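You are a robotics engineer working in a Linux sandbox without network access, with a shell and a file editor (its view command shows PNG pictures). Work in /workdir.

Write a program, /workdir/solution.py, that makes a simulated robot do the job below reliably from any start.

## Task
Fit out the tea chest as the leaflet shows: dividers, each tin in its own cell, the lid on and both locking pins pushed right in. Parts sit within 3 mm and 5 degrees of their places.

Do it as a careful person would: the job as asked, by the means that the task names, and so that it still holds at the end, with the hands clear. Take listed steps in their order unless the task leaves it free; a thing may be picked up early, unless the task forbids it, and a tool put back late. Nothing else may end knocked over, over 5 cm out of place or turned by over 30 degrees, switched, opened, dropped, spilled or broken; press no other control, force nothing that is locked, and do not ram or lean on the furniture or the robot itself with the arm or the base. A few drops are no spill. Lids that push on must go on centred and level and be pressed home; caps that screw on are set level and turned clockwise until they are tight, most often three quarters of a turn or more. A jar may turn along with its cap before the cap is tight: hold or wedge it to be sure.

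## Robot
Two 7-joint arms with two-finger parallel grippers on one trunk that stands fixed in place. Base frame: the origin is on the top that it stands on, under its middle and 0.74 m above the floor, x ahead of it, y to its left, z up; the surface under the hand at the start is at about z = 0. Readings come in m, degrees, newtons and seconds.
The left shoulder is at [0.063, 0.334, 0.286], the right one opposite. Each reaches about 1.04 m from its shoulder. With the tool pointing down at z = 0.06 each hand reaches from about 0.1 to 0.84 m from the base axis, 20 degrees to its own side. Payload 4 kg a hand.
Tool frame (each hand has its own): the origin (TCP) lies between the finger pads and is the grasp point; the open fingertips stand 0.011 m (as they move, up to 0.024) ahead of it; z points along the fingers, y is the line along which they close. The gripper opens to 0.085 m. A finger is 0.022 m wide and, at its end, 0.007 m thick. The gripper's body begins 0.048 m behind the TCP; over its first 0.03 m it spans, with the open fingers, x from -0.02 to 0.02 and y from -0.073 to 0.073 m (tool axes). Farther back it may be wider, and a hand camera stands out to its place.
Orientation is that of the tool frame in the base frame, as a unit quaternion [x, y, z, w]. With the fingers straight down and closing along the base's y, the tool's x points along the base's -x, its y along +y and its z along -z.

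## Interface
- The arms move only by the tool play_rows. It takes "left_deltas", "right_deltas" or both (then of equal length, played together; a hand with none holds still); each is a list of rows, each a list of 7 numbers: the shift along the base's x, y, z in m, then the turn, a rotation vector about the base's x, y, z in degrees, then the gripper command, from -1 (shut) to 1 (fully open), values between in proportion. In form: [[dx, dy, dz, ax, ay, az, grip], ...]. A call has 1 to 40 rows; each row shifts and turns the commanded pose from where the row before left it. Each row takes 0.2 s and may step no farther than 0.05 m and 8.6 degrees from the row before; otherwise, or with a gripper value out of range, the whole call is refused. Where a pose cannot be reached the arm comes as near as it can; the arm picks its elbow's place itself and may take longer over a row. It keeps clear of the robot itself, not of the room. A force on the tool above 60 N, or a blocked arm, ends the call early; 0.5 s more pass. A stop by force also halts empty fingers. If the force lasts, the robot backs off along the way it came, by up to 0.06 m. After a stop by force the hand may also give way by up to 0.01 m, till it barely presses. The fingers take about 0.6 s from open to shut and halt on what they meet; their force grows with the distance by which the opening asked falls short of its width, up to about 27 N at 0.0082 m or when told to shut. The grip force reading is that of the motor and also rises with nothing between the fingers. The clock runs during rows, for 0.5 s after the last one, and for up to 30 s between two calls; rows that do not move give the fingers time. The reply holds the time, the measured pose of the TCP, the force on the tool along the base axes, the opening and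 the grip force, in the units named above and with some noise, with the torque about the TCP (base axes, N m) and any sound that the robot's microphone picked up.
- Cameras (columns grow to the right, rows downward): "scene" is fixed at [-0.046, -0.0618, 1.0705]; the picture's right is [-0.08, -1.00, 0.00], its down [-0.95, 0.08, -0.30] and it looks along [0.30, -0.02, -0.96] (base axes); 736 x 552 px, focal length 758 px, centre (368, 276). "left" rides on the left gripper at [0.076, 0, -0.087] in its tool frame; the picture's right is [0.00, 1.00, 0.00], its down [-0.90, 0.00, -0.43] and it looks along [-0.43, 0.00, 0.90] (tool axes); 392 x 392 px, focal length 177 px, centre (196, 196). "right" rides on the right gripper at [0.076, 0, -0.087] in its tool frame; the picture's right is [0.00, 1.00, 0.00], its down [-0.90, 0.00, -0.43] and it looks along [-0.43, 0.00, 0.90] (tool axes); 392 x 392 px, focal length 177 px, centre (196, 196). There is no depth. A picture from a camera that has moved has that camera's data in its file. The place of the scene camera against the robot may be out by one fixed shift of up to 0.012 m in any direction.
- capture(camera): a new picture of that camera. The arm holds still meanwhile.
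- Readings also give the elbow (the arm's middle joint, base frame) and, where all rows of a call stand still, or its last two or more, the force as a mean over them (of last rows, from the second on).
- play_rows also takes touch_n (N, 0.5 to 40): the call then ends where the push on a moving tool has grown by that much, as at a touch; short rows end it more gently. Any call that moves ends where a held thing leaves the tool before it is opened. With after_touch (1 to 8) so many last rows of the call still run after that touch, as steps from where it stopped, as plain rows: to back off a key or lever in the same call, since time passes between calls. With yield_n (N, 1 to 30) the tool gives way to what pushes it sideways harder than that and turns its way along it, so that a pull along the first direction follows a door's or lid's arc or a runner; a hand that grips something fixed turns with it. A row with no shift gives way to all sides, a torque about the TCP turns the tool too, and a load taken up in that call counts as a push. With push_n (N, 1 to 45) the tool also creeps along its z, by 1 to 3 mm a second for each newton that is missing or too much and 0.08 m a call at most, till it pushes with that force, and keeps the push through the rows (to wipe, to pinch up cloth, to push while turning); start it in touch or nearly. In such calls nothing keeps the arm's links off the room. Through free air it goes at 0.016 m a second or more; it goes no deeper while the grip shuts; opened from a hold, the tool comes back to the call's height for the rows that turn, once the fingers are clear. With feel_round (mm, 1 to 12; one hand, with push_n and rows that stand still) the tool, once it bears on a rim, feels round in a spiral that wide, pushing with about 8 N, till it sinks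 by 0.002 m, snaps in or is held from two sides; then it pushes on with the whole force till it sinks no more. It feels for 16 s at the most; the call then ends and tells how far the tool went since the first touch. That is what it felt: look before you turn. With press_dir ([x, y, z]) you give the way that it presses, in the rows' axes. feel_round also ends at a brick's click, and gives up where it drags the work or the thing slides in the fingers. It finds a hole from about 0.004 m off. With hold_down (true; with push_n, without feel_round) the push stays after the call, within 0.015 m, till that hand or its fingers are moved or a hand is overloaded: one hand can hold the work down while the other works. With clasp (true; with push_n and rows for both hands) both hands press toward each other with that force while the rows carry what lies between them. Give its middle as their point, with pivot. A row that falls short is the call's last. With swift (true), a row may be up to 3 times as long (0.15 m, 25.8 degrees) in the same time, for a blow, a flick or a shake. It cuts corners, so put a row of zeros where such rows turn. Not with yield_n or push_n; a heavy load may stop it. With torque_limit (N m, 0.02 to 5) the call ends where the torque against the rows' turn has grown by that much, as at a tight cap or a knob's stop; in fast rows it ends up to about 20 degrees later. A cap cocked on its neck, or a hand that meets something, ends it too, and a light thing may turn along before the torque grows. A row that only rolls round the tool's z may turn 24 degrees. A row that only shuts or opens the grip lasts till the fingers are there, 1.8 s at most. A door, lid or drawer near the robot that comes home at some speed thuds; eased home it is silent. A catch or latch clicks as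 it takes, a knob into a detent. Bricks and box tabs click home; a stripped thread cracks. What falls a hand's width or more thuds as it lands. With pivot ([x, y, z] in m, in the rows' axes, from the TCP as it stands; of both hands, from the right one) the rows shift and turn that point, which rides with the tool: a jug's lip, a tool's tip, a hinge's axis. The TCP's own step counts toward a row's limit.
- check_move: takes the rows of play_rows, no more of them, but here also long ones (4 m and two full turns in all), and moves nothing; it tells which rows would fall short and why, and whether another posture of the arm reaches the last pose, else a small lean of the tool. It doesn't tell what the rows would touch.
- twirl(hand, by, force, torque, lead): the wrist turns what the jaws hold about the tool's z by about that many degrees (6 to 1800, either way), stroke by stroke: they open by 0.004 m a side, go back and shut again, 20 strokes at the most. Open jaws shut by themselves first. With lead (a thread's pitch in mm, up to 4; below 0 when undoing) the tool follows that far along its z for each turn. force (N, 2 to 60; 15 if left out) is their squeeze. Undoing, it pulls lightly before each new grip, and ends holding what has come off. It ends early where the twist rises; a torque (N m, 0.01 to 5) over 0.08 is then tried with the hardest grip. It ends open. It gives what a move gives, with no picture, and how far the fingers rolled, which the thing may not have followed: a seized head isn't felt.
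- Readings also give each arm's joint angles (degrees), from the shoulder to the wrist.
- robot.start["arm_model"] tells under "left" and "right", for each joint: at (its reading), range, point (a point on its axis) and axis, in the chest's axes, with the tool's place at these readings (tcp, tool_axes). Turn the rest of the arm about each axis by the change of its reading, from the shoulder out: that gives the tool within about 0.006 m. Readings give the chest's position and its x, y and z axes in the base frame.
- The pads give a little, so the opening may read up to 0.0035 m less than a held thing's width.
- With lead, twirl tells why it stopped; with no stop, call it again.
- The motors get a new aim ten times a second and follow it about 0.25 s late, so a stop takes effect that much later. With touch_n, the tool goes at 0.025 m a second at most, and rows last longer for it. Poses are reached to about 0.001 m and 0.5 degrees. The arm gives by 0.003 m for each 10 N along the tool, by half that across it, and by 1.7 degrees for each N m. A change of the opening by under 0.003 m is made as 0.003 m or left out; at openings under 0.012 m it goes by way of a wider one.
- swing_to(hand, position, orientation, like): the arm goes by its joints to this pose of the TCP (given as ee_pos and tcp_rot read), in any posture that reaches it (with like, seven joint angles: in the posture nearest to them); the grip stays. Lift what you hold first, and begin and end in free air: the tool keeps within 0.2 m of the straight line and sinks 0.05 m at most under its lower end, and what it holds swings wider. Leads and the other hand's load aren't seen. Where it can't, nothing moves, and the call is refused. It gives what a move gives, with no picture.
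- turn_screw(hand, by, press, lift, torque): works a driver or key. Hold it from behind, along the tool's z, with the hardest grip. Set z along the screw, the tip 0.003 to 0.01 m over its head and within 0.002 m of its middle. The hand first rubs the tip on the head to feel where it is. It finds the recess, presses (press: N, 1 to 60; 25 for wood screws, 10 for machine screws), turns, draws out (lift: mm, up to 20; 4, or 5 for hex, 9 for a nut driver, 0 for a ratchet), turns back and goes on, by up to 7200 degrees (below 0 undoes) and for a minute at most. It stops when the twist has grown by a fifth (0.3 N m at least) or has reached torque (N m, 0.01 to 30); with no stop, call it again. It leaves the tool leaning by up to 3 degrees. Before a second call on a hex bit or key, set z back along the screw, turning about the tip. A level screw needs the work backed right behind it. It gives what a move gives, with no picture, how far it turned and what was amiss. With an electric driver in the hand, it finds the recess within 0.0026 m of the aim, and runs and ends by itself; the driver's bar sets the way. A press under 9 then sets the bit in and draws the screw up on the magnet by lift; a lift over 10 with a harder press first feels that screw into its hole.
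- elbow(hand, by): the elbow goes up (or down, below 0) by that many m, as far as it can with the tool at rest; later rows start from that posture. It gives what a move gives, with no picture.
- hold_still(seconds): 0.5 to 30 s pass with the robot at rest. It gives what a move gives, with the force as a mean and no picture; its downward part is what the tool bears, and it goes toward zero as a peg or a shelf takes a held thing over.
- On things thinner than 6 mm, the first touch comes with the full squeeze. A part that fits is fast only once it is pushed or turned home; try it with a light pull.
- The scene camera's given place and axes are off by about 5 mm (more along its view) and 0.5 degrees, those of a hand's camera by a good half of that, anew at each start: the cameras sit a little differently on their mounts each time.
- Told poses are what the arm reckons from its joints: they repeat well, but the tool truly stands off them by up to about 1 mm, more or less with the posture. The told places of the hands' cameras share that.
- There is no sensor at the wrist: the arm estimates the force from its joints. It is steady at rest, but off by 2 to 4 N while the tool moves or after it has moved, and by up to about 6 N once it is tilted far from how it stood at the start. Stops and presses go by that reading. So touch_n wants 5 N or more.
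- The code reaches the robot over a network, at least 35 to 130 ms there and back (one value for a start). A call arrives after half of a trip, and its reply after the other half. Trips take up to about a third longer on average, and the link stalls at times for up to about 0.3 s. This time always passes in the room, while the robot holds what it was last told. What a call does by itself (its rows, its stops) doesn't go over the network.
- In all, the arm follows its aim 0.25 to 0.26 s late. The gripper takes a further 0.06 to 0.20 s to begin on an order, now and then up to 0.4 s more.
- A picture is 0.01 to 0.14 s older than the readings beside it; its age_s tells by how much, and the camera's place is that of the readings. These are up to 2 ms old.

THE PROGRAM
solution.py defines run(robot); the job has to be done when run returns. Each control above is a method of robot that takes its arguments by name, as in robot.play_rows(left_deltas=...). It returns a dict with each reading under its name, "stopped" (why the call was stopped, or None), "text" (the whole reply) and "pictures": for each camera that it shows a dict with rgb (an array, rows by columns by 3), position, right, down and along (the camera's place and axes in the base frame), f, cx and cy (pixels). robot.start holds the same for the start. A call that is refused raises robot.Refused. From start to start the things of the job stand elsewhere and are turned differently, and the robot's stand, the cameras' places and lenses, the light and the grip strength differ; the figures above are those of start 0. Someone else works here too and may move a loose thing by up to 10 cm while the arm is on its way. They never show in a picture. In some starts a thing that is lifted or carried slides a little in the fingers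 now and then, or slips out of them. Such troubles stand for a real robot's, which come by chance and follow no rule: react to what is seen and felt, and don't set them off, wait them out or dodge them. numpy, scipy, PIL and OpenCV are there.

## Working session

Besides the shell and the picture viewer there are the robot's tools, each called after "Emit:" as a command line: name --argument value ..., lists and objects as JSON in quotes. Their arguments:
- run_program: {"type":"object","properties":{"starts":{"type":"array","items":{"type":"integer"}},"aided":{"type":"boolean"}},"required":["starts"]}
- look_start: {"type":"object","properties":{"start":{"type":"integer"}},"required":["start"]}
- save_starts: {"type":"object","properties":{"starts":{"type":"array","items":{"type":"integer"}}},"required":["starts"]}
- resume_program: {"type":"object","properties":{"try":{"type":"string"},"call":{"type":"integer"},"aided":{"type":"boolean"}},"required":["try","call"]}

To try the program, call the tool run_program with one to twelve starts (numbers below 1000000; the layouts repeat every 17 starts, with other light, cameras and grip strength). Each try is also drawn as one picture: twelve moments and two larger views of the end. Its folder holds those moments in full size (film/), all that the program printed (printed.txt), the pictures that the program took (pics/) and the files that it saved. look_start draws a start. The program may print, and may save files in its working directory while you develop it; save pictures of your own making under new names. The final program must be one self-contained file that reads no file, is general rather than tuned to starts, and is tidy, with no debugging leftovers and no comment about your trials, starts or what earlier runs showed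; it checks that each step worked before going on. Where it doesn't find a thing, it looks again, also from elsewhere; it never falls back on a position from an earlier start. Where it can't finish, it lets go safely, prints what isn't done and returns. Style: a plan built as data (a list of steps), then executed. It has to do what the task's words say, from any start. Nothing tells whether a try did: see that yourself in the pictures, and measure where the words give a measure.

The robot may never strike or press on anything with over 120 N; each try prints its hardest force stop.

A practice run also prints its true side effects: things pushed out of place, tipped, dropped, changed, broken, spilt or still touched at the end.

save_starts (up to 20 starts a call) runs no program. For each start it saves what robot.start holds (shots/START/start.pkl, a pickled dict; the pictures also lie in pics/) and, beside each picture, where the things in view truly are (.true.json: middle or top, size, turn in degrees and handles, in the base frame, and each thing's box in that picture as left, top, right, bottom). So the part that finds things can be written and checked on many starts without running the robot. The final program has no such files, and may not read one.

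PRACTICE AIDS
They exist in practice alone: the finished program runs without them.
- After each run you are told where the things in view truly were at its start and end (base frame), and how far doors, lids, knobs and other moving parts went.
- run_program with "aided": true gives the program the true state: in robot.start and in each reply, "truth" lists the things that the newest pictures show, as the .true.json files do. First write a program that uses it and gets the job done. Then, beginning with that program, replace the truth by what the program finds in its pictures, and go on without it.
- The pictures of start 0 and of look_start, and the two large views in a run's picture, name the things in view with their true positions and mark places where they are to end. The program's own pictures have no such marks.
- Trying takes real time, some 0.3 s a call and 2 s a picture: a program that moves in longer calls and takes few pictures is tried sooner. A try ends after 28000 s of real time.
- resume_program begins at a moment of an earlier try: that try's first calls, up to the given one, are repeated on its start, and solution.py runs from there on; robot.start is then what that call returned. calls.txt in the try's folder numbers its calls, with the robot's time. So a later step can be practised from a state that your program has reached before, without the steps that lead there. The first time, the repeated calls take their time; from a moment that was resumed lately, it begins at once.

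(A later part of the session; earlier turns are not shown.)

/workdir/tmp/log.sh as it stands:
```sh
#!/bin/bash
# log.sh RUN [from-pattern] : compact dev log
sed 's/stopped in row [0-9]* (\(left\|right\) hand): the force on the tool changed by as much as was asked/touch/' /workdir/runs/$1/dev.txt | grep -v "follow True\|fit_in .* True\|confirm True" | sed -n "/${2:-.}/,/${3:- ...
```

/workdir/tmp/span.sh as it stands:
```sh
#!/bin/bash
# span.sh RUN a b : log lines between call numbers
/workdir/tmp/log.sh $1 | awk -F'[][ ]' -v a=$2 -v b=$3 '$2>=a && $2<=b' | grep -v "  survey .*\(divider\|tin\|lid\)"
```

View /workdir/tmp/a.png

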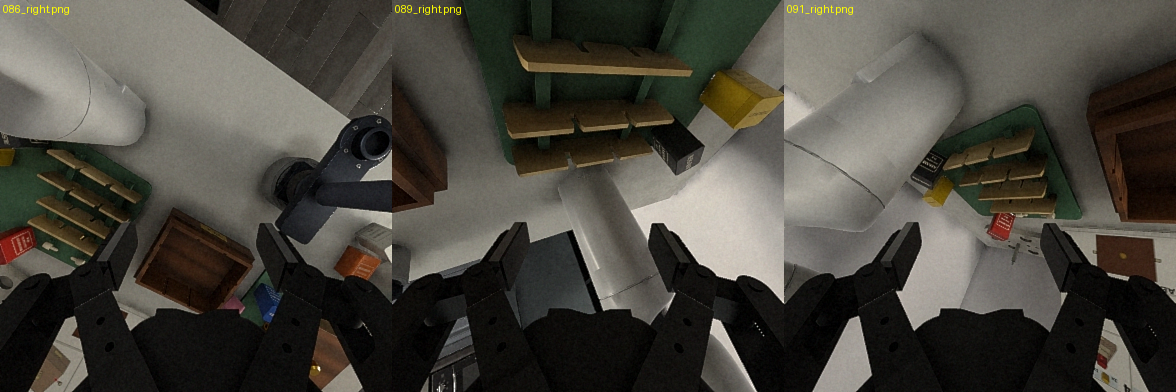

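```bash
cd /workdir; grep "locate\|DRAG\|put_down" runs/017_start25/dev.txt | tail -26 | head -12 | cut -c1-150; echo; W=170 tmp/span.sh 017_start33 496 600 | grep -v "stop: touch\|SOUND\|RECOVER" | cut -c1-150 | head -14; echo; W=170 tmp/span.sh 017_start28 518 600 | cut -c1-150 | head -12; echo;  W=170 tmp/span.sh 017_start20 815 1200 | grep -v "stop: touch\|SOUND\|RECOVER" | cut -c1-150 | head -42
```

```text
[1531 3386s c227] locate [ 298.3 -316.9   29.3] y88.2 t9.4 2 views merit 0.38 | truth d=[-1.7  0.1  0.3] y-92.0 t10
[1620 3580s c232] put_down [ 297.9 -316.3   40.9] y88.2 t9.5 | truth d=[-24.1   0.7  21.9] y-92.0 t116
[1625 3591s c233] locate [ 320.9 -317.7   20.2] y88.2 t116.5 2 views merit 0.57 | truth d=[-1.1 -0.7  1.2] y-92.0 t116
[1625 3591s c234] DRAG [ -8.8 -47.2   0. ] at [-4.4 27.9 -9. ]
[1640 3627s c236] locate [ 321.1 -318.6   21. ] y88.1 t115.8 3 views merit 0.48 | truth d=[-0.9 -0.6  2. ] y-92.0 t116
[1640 3627s c237] DRAG [ -8.8 -47.2   0. ] at [  6.1  26.1 -12.6]
[1659 3672s c239] locate [ 320.  -340.2   21. ] y89.1 t115.5 2 views merit 0.48 | truth d=[-1.  -0.2  2. ] y-91.0 t116
[1659 3672s c240] DRAG [-19.5 -22.8   0. ] at [-0.  28.8 -6.9]
[1673 3701s c241] locate [ 320.4 -339.9   20.1] y88.4 t115.7 2 views merit 0.51 | truth d=[-0.6  0.1  1.1] y-92.0 t116
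[1673 3701s c242] DRAG [-19.5 -22.8   0. ] at [ 34.9  24.1 -11.6]
[1690 3749s c245] locate [ 309.6 -357.4   21.6] y89.9 t111.3 2 views merit 0.52 | truth d=[-1.4 -0.4  2.6] y-90.0 t115
[1690 3749s c246] DRAG [-15.3 -25.8   0. ] at [-0.2 29.2 -4.8]

[496 954s c73] INJECTED DROP [ 345.5 -271.7  134.8] y-124.9 t1.5
[500 960s c73] PRINT black tin: it slipped out of the fingers
[508 978s c74] locate [ 336.6 -309.7   32.4] y-84.8 t75.1 3 views merit 0.30 | truth d=[-0.4 -0.7  1.4] y-89.0 t77
[508 978s c77] choose right cost 4.4 tilts 45/30 w37 open55 drop0 home=False [190.5  74.5  29.8] y135.0 t0.0 
[515 990s c77] PRINT black tin: it is no longer where it was
[521 1005s c78] locate [ 336.4 -309.6   31.3] y-91.6 t77.9 2 views merit 0.27 | truth d=[-0.6 -0.6  0.3] y-89.0 t77
[521 1005s c81] choose right cost 4.7 tilts 48/30 w37 open55 drop0 home=False [190.5  74.5  29.8] y135.0 t0.0 
[529 1022s c82] PRINT black tin: it is no longer where it was
[535 1037s c83] locate [ 336.1 -310.    30.8] y-91.4 t77.3 2 views merit 0.28 | truth d=[-0.9 -1.  -0.2] y-89.0 t77
[535 1037s c86] choose right cost 5.3 tilts 47/30 w37 open55 drop0 home=False [190.5  74.5  29.8] y135.0 t0.0 
[543 1053s c87] PRINT black tin: it is no longer where it was
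[549 1068s c88] locate [ 336.2 -310.1   31.1] y-93.2 t77.2 2 views merit 0.28 | truth d=[-0.8 -1.1  0.1] y-89.0 t77
[549 1068s c92] choose right cost 5.8 tilts 32/45 w37 open55 drop0 home=False [580.5 149.5  29.8] y0.0 t0.0 
[558 1086s c92] grasped gap 37.2 held-nominal [0.4 0.  0.2] | truth d=[-1.  -0.1  0.1] y-90.0 t76

[518 1036s c80]   shortfall -1.1 [-0.   0.2  0. ] [0. 0. 0.] | truth d=[-1.3 -1.  -0.5] y-90.0 t0
[518 1036s c80] ===== black tin
[548 1093s c86] PRINT black tin: no two views of it agree
[574 1140s c91] PRINT black tin: no two views of it agree
[587 1162s c94] locate [ 239.6 -327.    41.3] y127.6 t0.0 2 views merit 0.27 | truth d=[-0.4 -1.   0.3] y127.0 t0
[587 1162s c95] choose left cost 4.1 tilts 0/0 w47 open65 drop12 home=True [333.7  25.   41.5] y90.0 t0.0 
[599 1184s c96] grasped gap 47.3 held-nominal [ 0.   0.1 -0.6] | truth d=[-0.7 -1.1 -0. ] y127.0 t0

[815 1632s c134]   chest moved [0.2 1.1] 0.2 2 views
[815 1632s c134]   shortfall 0.7 [-1.1 -0.2  0. ] [ 0.   0.  -0.2] | truth d=[-1.1 -1.1  0.6] y90.0 t7
[815 1632s c134] ===== right pin
[848 1692s c139]   chest moved [0.3 0.9] -0.0 10 views
[848 1692s c143]   survey right pin [ 279.9 -271.6    4.5] y-23.4 t0.0
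[848 1692s c143]   flat ['[354.  109.8 -10.6] y0.1', '[ 363.5 -471.3  -10.5] y178.7']
[879 1749s c148]   chest moved [-0.2 -1. ] -0.1 10 views
[879 1749s c153]   survey right pin [ 418.4 -102.2    4.5] y90.1 t0.0
[879 1749s c153]   flat ['[353.2 110.1 -10.5] y180.0', '[ 362.9 -471.4  -10.5] y178.7']
[888 1774s c155] PRINT right pin: no two views of it agree
[894 1785s c156] locate [329.5 -40.    4.5] y-20.4 t0.0 3 views merit 0.16 | truth d=[-3.6  1.6 -9.5] y-73.0 t90
[894 1785s c162] choose left cost 5.0 tilts 12/12 w27 open34 drop0 home=False [429.9  97.3  13.5] y-65.4 t0.0 
[910 1818s c163] PRINT right pin: the fingers shut to 18.4 mm on it
[948 1919s c173]   survey right pin [346.7 -79.1   4.5] y11.9 t0.0
[948 1919s c173]   flat ['[353.8 109.7 -10.6] y-0.0', '[ 363.5 -471.   -10.5] y178.6']
[955 1937s c175] locate [328.9 -40.5   5. ] y-14.0 t0.0 3 views merit 0.17 | truth d=[-4.1  1.3 -9. ] y-71.0 t90
[955 1937s c180] choose right cost 4.2 tilts 0/0 w27 open34 drop0 home=False [174.9  -7.7   4.5] y31.0 t0.0 
[963 1962s c180] PRINT right pin: it is no longer where it was
[969 1974s c181] locate [329.7 -37.5   7.8] y-17.5 t0.0 2 views merit 0.19 | truth d=[-3.4  4.2 -6.2] y-71.0 t90
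[969 1974s c189] choose right cost 6.2 tilts 25/25 w27 open34 drop0 home=False [384.9 172.3  13.5] y-107.5 t0.0 
[980 1998s c189] PRINT right pin: the fingertips did not find what it lies on
[989 2012s c191] locate [329.8 -41.7  10.1] y2.2 t0.0 3 views merit 0.15 | truth d=[-3.2  0.3 -3.9] y-71.0 t90
[989 2012s c196] choose left cost 3.6 tilts 0/0 w27 open34 drop0 home=False [369.9  37.3  13.5] y137.2 t0.0 
[1005 2056s c197] PRINT right pin: the fingers shut to 18.4 mm on it
[1012 2075s c199] locate [337.4 -38.   13.3] y-143.7 t0.0 2 views merit 0.22 | truth d=[ 2.6  3.4 -0.7] y-71.0 t90
[1012 2075s c205] choose left cost 3.9 tilts 12/12 w12 open19 drop0 home=False [369.9  37.3  13.5] y-143.7 t0.0 
[1025 2106s c206] PRINT right pin: the fingertips did not find what it lies on
[1031 2119s c207] locate [327.5 -38.1   5.1] y-24.9 t0.0 2 views merit 0.21 | truth d=[-5.6  3.4 -8.9] y-71.0 t90
[1031 2119s c215] choose right cost 6.2 tilts 0/0 w27 open34 drop0 home=False [384.9 172.3  13.5] y-159.9 t0.0 
[1045 2151s c215] PRINT right pin: the fingers shut to 17.5 mm on it
[1051 2163s c216] locate [330.4 -48.    9.3] y58.8 t0.0 2 views merit 0.17 | truth d=[-3.1 -5.2 -4.7] y-71.0 t90
[1051 2163s c223] choose left cost 4.3 tilts 25/25 w12 open19 drop0 home=False [324.9 112.3  13.5] y58.8 t0.0 
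[1063 2191s c224] grasped gap 12.0 held-nominal [-0.7 -0.   0.8] | truth d=[-3.3 -5.6 -5.8] y-2.0 t90
[1066 2196s c224] INJECTED DROP [337.5  49.3 110.9] y59.9 t0.5
[1070 2202s c224] PRINT right pin: it slipped out of the fingers
[1099 2256s c229]   chest moved [-0.4  1. ] 0.1 10 views
[1099 2256s c234]   survey right pin [ 419.1 -117.5   12.7] y-86.9 t0.0
[1099 2256s c234]   flat ['[353.6 109.9 -10.6] y0.0', '[ 363.  -471.2  -10.6] y-1.4']
[1131 2320s c243]   survey right pin None
[1131 2320s c243]   flat ['[353.4 110.1 -10.5] y180.0', '[ 363.3 -471.4  -10.5] y178.8']
[1131 2320s c243] PRINT right pin: it is nowhere to be seen
[1159 2400s c251]   survey right pin [362.6 -77.4   4.5] y167.5 t0.0
```

```bash
cd /workdir && wc -l src/*.py && cat tmp/mk.sh
```

```text
    27 src/a_head.py
   149 src/b_geom.py
    57 src/c_hand.py
   137 src/d1_shapes.py
   371 src/d2_vision.py
    83 src/e_kin.py
   223 src/f_arm.py
   142 src/g_parts.py
   393 src/h_bench.py
   307 src/i_choose.py
   380 src/j_fit.py
  2269 total
#!/bin/bash
# mk.sh final | mk.sh dev [snapshot count]
cd /workdir
if [ "$1" = final ]; then cat src/*.py > solution.py
else cat src/*.py tmp/dev.py > solution.py; if [ -n "$2" ]; then echo "RESUME='/workdir/$2'; COUNT=${3:-99}" >> solution.py; else echo "RESUME=None" >> solution.py; fi; fi
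python3 -c "exec(compile(open('solution.py').read(),'solution.py','exec'))" && wc -l solution.py
```

```bash
cd /workdir && cat src/a_head.py src/b_geom.py src/c_hand.py src/d1_shapes.py
```

```text
"""Fits out the tea chest: four dividers, nine tins, the lid and two locking pins.

All places come from the hand cameras. One arm works while the other is parked overhead.
Lengths are in metres and angles in degrees unless a name or comment says otherwise.
"""
from collections import namedtuple
from contextlib import suppress
from copy import copy
from functools import lru_cache
from itertools import islice, product
from typing import Callable, NamedTuple

import cv2
import numpy as np
from scipy.linalg import block_diag
from scipy.sparse import csr_matrix
from scipy.sparse.csgraph import dijkstra
from scipy.spatial.transform import Rotation

MM = 0.001
EX, EY, EZ = np.eye(3)
CORNERS = np.array(list(product((-1, 1), repeat=3)))
HANDS = ("left", "right")


class Setback(Exception):
    """An attempt went wrong in a way that a fresh look and another attempt may mend."""


# ---------------------------------------------------------------- geometry

def unit(v):
    v = np.asarray(v, float)
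    return v / (np.linalg.norm(v, axis=-1, keepdims=True) + 1e-12)


def turn(axis, degrees):
    return Rotation.from_rotvec(unit(axis) * np.radians(degrees)).as_matrix()


def aimed(z):
    """A rotation that turns the z axis into this direction."""
    return Rotation.align_vectors([unit(z)], [EZ])[0].as_matrix()


def pose(p=(0, 0, 0), R=np.eye(3)):
    p, R = np.asarray(p, float), np.asarray(R, float)
    T = np.zeros(np.broadcast_shapes(p.shape[:-1], R.shape[:-2]) + (4, 4))
    T[..., :3, :3], T[..., :3, 3], T[..., 3, 3] = R, p, 1
    return T


def inv(T):
    Rt = np.swapaxes(T[..., :3, :3], -1, -2)
    return pose(-(Rt @ T[..., :3, 3:])[..., 0], Rt)


def apply(T, points):
    """Points moved by one pose, or by each pose of a stack."""
    shift = T[..., None, :3, 3] if np.ndim(points) > 1 else T[..., :3, 3]
    return np.asarray(points, float) @ np.swapaxes(T[..., :3, :3], -1, -2) + shift


def twist(x):
    """The pose made of a shift x[:3] and a rotation vector x[3:] in radians."""
    x = np.array(x, float)
    return pose(x[..., :3], Rotation.from_rotvec(x[..., 3:]).as_matrix())


def untwist(T):
    return np.concatenate([T[..., :3, 3], Rotation.from_matrix(T[..., :3, :3]).as_rotvec()], -1)


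def apart(A, B):
    """The distance and the angle between two poses."""
    x = untwist(inv(A) @ B)
    return np.linalg.norm(x[..., :3], axis=-1), np.degrees(np.linalg.norm(x[..., 3:], axis=-1))


def raised(T, height):
    return pose(np.multiply.outer(height, EZ)) @ T


def tilt(T):
    """How far the fingers at a tool pose point away from straight down."""
    return np.degrees(np.arccos(np.clip(-T[..., 2, 2], -1, 1)))


def nearest(poses, T):
    """Of some poses, the one that is turned most like T."""
    return poses[apart(T, poses)[1].argmin()]


def heading(T):
    return np.degrees(np.arctan2(T[1, 0], T[0, 0]))


def levelled(T, z):
    return pose([T[0, 3], T[1, 3], z], turn(EZ, heading(T)))


def downward(yaw):
    """The tool's rotation with the fingers straight down."""
    return turn(EZ, yaw) @ np.diag([-1.0, 1.0, -1.0])


Box = namedtuple("Box", "T half radius", defaults=(0.0,))


def block(lo, hi, scale=MM):
    lo, hi = np.multiply(lo, scale), np.multiply(hi, scale)
    return Box(pose((lo + hi) / 2), np.abs(hi - lo) / 2)


def capsule(a, b, radius):
    axis = np.subtract(b, a)
    return Box(pose(np.add(a, b) / 2, aimed(axis)), EZ * np.linalg.norm(axis) / 2, radius)


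def moved(T, boxes):
    return [Box(T @ box.T, box.half, box.radius) for box in boxes]


def distance(box, points):
    d = np.abs((points - box.T[:3, 3]) @ box.T[:3, :3]) - box.half
    outside = np.maximum(d, 0)
    return np.sqrt(np.einsum("...i,...i", outside, outside)) + np.minimum(d.max(-1), 0) - box.radius


def least_distance(boxes, points):
    least = np.full(len(points), np.inf)
    for box in boxes:
        np.minimum(least, distance(box, points), out=least)
    return least


def clearance(centres, radii, boxes, enough=0.04):
    """For each set of balls in centres[..., n, 3], the least room that the boxes leave it."""
    least = np.full(centres.shape[:-2], enough)
    flat = centres.reshape(-1, *centres.shape[-2:])
    lo, hi = flat.min(0), flat.max(0)
    reach = np.linalg.norm(hi - lo, axis=1) / 2 + radii + enough
    for box in boxes:
        near = distance(box, (lo + hi) / 2) < reach
        if near.any():
            least = np.minimum(least, (distance(box, centres[..., near, :]) - radii[near]).min(-1))
    return least


def hidden(points, eye, boxes, shrink=0.2 * MM):
    """Which points have a box between them and the eye."""
    result = np.zeros(points.shape[:-1], bool)
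    for box in boxes:
        start = (points - box.T[:3, 3]) @ box.T[:3, :3]
        ray = (eye - points) @ box.T[:3, :3] + 1e-12
        half = box.half + box.radius - shrink
        a, b = (-half - start) / ray, (half - start) / ray
        enter, leave = np.minimum(a, b).max(-1), np.maximum(a, b).min(-1)
        result |= (leave > np.maximum(enter, 0)) & (enter < 1)
    return result


def lowest(T, balls):
    """The height of the lowest point of a body made of balls, at one pose or at each of a stack."""
    return (T[..., 2, :3] @ balls[:, :3].T - balls[:, 3]).min(-1) + T[..., 2, 3]


def skin(boxes, step):
    """Balls of no radius over the surfaces of the boxes."""
    balls = []
    for box in boxes:
        half = box.half + box.radius
        grid = np.array(list(product(*[np.linspace(-h, h, 2 + int(2 * h / step)) for h in half])))
        grid = apply(box.T, grid[np.isclose(np.abs(grid), half).any(1)])
        balls.append(np.c_[grid, np.zeros(len(grid))])
    return np.vstack(balls)


# ---------------------------------------------------------------- the robot's body

FULL_GAP = 85 * MM
PALM = [block((-20, -75, -105), (20, 75, -28)), block((40, -45, -175), (103, 45, -80)),
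        capsule((0, 0, -0.12), (0, 0, -0.31), 0.046)]
MAST = [capsule((0, 0, 0), (0, 0, 0.06), 0.048), block((-110, -28, 75), (78, 28, 118)),
        capsule((0, 0, 0.1), (-0.15, -0.02, 0.71), 0.025), capsule((-0.12, -0.06, 0.82), (-0.12, 0.04, 0.82), 0.08)]


def fingertip(gap):
    """How far the fingertips stand ahead of the TCP at this opening."""
    link = 56.5 * MM
    return 11 * MM + 0.913 * (np.sqrt(link ** 2 - (gap / 2 - 5 * MM) ** 2) - np.sqrt(link ** 2 - (37.5 * MM) ** 2))


def finger_boxes(gap):
    """Pads and finger backs in the tool frame."""
    y, z = gap / 2 / MM, fingertip(gap) / MM
    return [box for s in (1, -1) for box in (block((-11, s * y, z - 37.5), (11, s * (y + 7), z)),
                                             block((-7.5, s * (y + 7), z - 40), (7.5, s * (y + 14), z - 6)))]


@lru_cache(maxsize=None)
def linkage_balls(gap_mm):
    """Balls (x, y, z, radius) that fill the hand behind its fingers, in the tool frame."""
    y, z, shut = gap_mm / 2, fingertip(gap_mm * MM) / MM, 1 - gap_mm / 85
    knuckle, joint = np.array([y + 7.5, z - 44]), np.array([y + 26, z - 50])
    crank = np.array([62 + 12 * shut - 17 * shut ** 2, -92 + 24 * shut])
    links = [(knuckle, joint, 4, (-7, 7), 7.5), (joint, crank, 6, (-7, 7), 8),
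             (knuckle, (12.7, -83), 7, (-13, 0, 13), 7), ((0, -68), (20, -70), 3, (-5, 5), 17),
             ((0, -95), (25, -95), 2, (-8, 8), 28), ((0, -158), (30, -158), 3, (40, 62), 19)]
    balls = [(x, s * p[0], p[1], r) for a, b, n, xs, r in links
             for p in np.linspace(a, b, n) for x in xs for s in (1, -1)]
    balls += [(0, 0, back, 43) for back in range(-125, -311, -23)]
    balls += [(79, 0, -102, 31), (50, 0, -118, 14)]
    return np.array(balls) * MM


@lru_cache(maxsize=None)
def _hand_balls(gap_mm):
    return np.vstack([skin(finger_boxes(gap_mm * MM), 5.6 * MM), linkage_balls(gap_mm)])


def hand_balls(gap):
    return _hand_balls(int(round(gap / MM)))


def room_for(poses, balls, boxes, enough=0.04):
    """The clearance of a body made of balls at each of the poses."""
    poses = np.asarray(poses)
    if poses.ndim == 2:
        return float(room_for(poses[None], balls, boxes, enough)[0])
    parts = [clearance(apply(poses[i:i + 64], balls[:, :3]), balls[:, 3], boxes, enough)
             for i in range(0, len(poses), 64)]
    return np.concatenate(parts) if parts else np.zeros(0)


# ---------------------------------------------------------------- what the parts look like

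Colour = namedtuple("Colour", "hue spread saturation value")
COLOURS = {
    "red": Colour(2, 12, (0.3, 2), (0.25, 9)), "orange": Colour(21, 8, (0.58, 2), (0.4, 9)),
    "yellow": Colour(48, 8, (0.58, 2), (0.3, 9)), "green": Colour(113, 19, (0.24, 2), (0.15, 9)),
    "blue": Colour(221, 16, (0.33, 2), (0.25, 9)), "purple": Colour(270, 22, (0.2, 2), (0.15, 9)),
    "pink": Colour(338, 14, (0.18, 0.52), (0.25, 9)), "black": Colour(0, 999, (-1, 0.4), (-1, 0.42)),
    "white": Colour(0, 999, (-1, 0.16), (0.42, 9)), "walnut": Colour(21, 12, (0.22, 2), (-1, 0.85)),
    "maple": Colour(39, 10, (0.17, 0.68), (0.3, 9)), "ivory": Colour(43, 18, (0.07, 0.34), (0.1, 9)),
    "brass": Colour(46, 9, (0.5, 2), (0.25, 9)), "mat": Colour(138, 26, (0.12, 2), (0.15, 9)),
}

Edges = namedtuple("Edges", "points tangents faces smooth lengths")
Shape = namedtuple("Shape", "edges solids hull core middle symmetries rests girth")
ALONG_X = pose(R=np.array([EY, EZ, EX]).T)
ALONG_Y = pose(R=np.array([EX, EZ, -EY]).T)


def rectangle(x, y, rounding=0.0):
    angles = np.radians([0, 30, 60, 90] if rounding else [0])
    corner = np.c_[np.cos(angles), np.sin(angles)] * rounding + (x - rounding, y - rounding)
    return np.vstack([corner, corner[::-1] * (-1, 1), -corner, corner[::-1] * (1, -1)])


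def circle(radius):
    angles = np.radians(np.arange(0, 360, 20))
    return radius * np.c_[np.cos(angles), np.sin(angles)]


def mirrored(half):
    return np.vstack([half, np.array(half[::-1]) * (-1, 1)])


def prism(outline, lo, hi, step, frame=np.eye(4), rims=(-1, 1), hollow=False):
    """Rows of samples along the edges of a prism, given in mm with an anticlockwise outline.

    A row holds the point, the tangent, the normals of the two faces that meet there, whether
    they meet smoothly (so that only a silhouette shows) and the length that the sample stands for.
    """
    corners = np.c_[outline, np.zeros(len(outline))]
    ends = np.roll(corners, -1, 0)
    sides = np.cross(unit(ends - corners), EZ) * (-1 if hollow else 1)
    lines = []
    for a, b, side, before in zip(corners, ends, sides, np.roll(sides, 1, 0)):
        lines.append((a + lo * EZ, a + hi * EZ, side, before, side @ before > 0.8))
        for rim in rims:
            z = (hi if rim > 0 else lo) * EZ
            lines.append((a + z, b + z, side, EZ if hollow else rim * EZ, False))
    rows, R = [], frame[:3, :3]
    for a, b, one, other, smooth in lines:
        length = np.linalg.norm(b - a)
        count = max(1, round(length / step))
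        for t in (np.arange(count) + 0.5) / count:
            rows.append([*apply(frame, (a + t * (b - a)) * MM), *R @ unit(b - a), *R @ one, *R @ other,
                         smooth, length / count * MM])
    return np.array(rows)


def make_shape(prisms, solids, symmetries, rests, girth, core=None):
    """Rests are the ways the shape may lie on the plane z = 0; girth is about half its width.

    The core is a region that nothing else can take up, even if the pose is a little off.
    """
    rows = np.vstack(prisms)
    rows = rows[np.random.default_rng(0).permutation(len(rows))]
    edges = Edges(rows[:, :3], rows[:, 3:6], rows[:, 6:12].reshape(-1, 2, 3), rows[:, 12] > 0, rows[:, 13])
    lying = [pose(-EZ * (edges.points @ R[2]).min(), R) for R in rests]
    core = skin([Box(solids[0].T, np.maximum(solids[0].half - 4.5 * MM, MM / 10))] if core is None else core, 3 * MM)
    return Shape(edges, solids, skin(solids, 12 * MM), core[:, :3], edges.points.mean(0), pose(R=symmetries),
                 np.array(lying), girth * MM)


def patch(half_length, lines, normal):
    """Points with their normal, on lines along x that pass through the given (y, z)."""
    return np.array([[x * MM, y * MM, z * MM, *normal] for y, z in lines
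                     for x in np.linspace(-half_length, half_length, 12)])


LEVEL, HALF_TURN = np.eye(3), turn(EZ, 180)
CHEST_RIM, CHEST_FLOOR, LID_SEAT, LID_HEIGHT, KNOB_TOP = 56.5, 10, 40, 41.5, 69
LID_HALF = np.array([78.5, 93.5])
HOLE_HEIGHT = 8.6
TIN_HALF = np.array([23.5, 18.5, 31.5])
PIN_HEAD, PIN_SHANK, PIN_RADIUS, PIN_OVER_CRADLE = 15, 12, 6, 2.9
MAT_HALF, MAT_HEIGHT = np.array([125, 135]), 9


def make_chest():
    quarter = np.array([(65, 24.5), (68, 24.5), (68, 30.5), (65, 30.5), (65, 80),
                        (25.5, 80), (25.5, 83), (19.5, 83), (19.5, 80)])
    half = mirrored(quarter)
    walls = [block((sx * x0, sy * y0, 0), (sx * x, sy * y, z))
             for x, y, z in ((72, 87, CHEST_RIM), (78.5, 93.5, 38))
             for sx, sy, x0, y0 in ((1, 1, 68, -y), (-1, 1, 68, -y), (1, 1, -x, 83), (1, -1, -x, 83))]
    prisms = [prism(rectangle(78.5, 93.5), 0, 38, 8), prism(rectangle(72, 87), 38, CHEST_RIM, 6, rims=[1]),
              prism(np.vstack([half, -half]), CHEST_RIM - 6, CHEST_RIM, 7, rims=[1], hollow=True)]
    return make_shape(prisms, walls + [block((-72, -87, 0), (72, 87, CHEST_FLOOR))], [LEVEL, HALF_TURN], [LEVEL], 60)


def make_divider(half_length, slot, slots_up):
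    foot = [(half_length - 1.5, -20), (half_length, -13), (half_length, 20)]
    if slots_up:
        half = foot + [(slot + 5.6, 20), (slot + 3, 15), (slot + 3, 0), (slot - 3, 0), (slot - 3, 20)]
    else:
        half = [(slot - 4.5, -20), (slot - 2.7, -15), (slot - 2.7, 0), (slot + 2.7, 0), (slot + 2.7, -15),
                (slot + 4.5, -20)] + foot
    return make_shape([prism(mirrored(half), -2.3, 2.3, 6, ALONG_Y)],
                      [block((-half_length, -2.3, -20), (half_length, 2.3, 20))], [LEVEL, HALF_TURN],
                      [LEVEL, turn(EX, 90), turn(EX, 45), turn(EX, -45)], 12, [block((-12, -0.1, -15), (12, 0.1, 15))])


CHEST = make_chest()
LONG_DIVIDER = make_divider(82, 27.5, True)
SHORT_DIVIDER = make_divider(67, 22.5, False)
LONG_SLOTS, SHORT_SLOTS = (np.array([(x, 0, up * z) for x in (slot, -slot) for z in range(4, 17, 3)]) * MM
                           for slot, up in ((27.5, 1), (22.5, -1)))
TIN = make_shape([prism(rectangle(23, 18.2, 5.3), -29.8, 31.2, 5)], [block(-TIN_HALF, TIN_HALF)],
                 [LEVEL, HALF_TURN], [LEVEL] + [turn(axis, a) for axis in (EX, EY) for a in (90, 22, -22, 48, -48)], 15)
TIN_PRINTED = np.vstack([patch(13, [(y, 31) for y in (-2, 0, 2)], EZ)]
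                        + [patch(14, [(18.2 * s, z) for z in (-26, -24, -18, -16)], s * EY) for s in (1, -1)])
TIN_PLAIN = np.vstack([patch(13, [(y, -30) for y in (-2, 0, 2)], -EZ), patch(13, [(-11, 31), (11, 31)], EZ)]
                      + [patch(14, [(18.2 * s, z) for z in (26, 24, 18, 16)], s * EY) for s in (1, -1)])
LID = make_shape([prism(rectangle(*LID_HALF), 0, LID_HEIGHT, 7), prism(circle(13), 56, 65, 5, rims=[])],
                 [block((*-LID_HALF, 0), (*LID_HALF, LID_HEIGHT)), block((-12, -12, LID_HEIGHT), (12, 12, KNOB_TOP))],
                 [LEVEL, HALF_TURN], [LEVEL], 60, [block((-72, -87, LID_HEIGHT - 3), (72, 87, LID_HEIGHT - 2))])
SHUT_CHEST = make_shape([prism(rectangle(*LID_HALF), 0, LID_SEAT + LID_HEIGHT, 7)],
                        [block((*-LID_HALF, 0), (*LID_HALF, LID_SEAT + LID_HEIGHT))], [LEVEL, HALF_TURN], [LEVEL], 60)
PIN = make_shape([prism(circle(PIN_RADIUS), 0, PIN_HEAD, 2.5, ALONG_X),
                  prism(circle(3), 2.5 - PIN_SHANK, 0, 2.5, ALONG_X, rims=[]),
                  prism(circle(1), -PIN_SHANK, 0.5 - PIN_SHANK, 2.5, ALONG_X, rims=[-1])],
                 [block((0, -4.5, -4.5), (PIN_HEAD, 4.5, 4.5)), block((-PIN_SHANK, -0.5, -0.5), (0, 0.5, 0.5))],
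                 [turn(EX, roll) for roll in range(-30, 31, 5)], [LEVEL], 5)
MAT = make_shape([prism(rectangle(*MAT_HALF, 15), 0, MAT_HEIGHT, 8)],
                 [block((*-MAT_HALF, -30), (*MAT_HALF, MAT_HEIGHT))], [LEVEL], [LEVEL], 100, [block(0 * EX, EX)])
```

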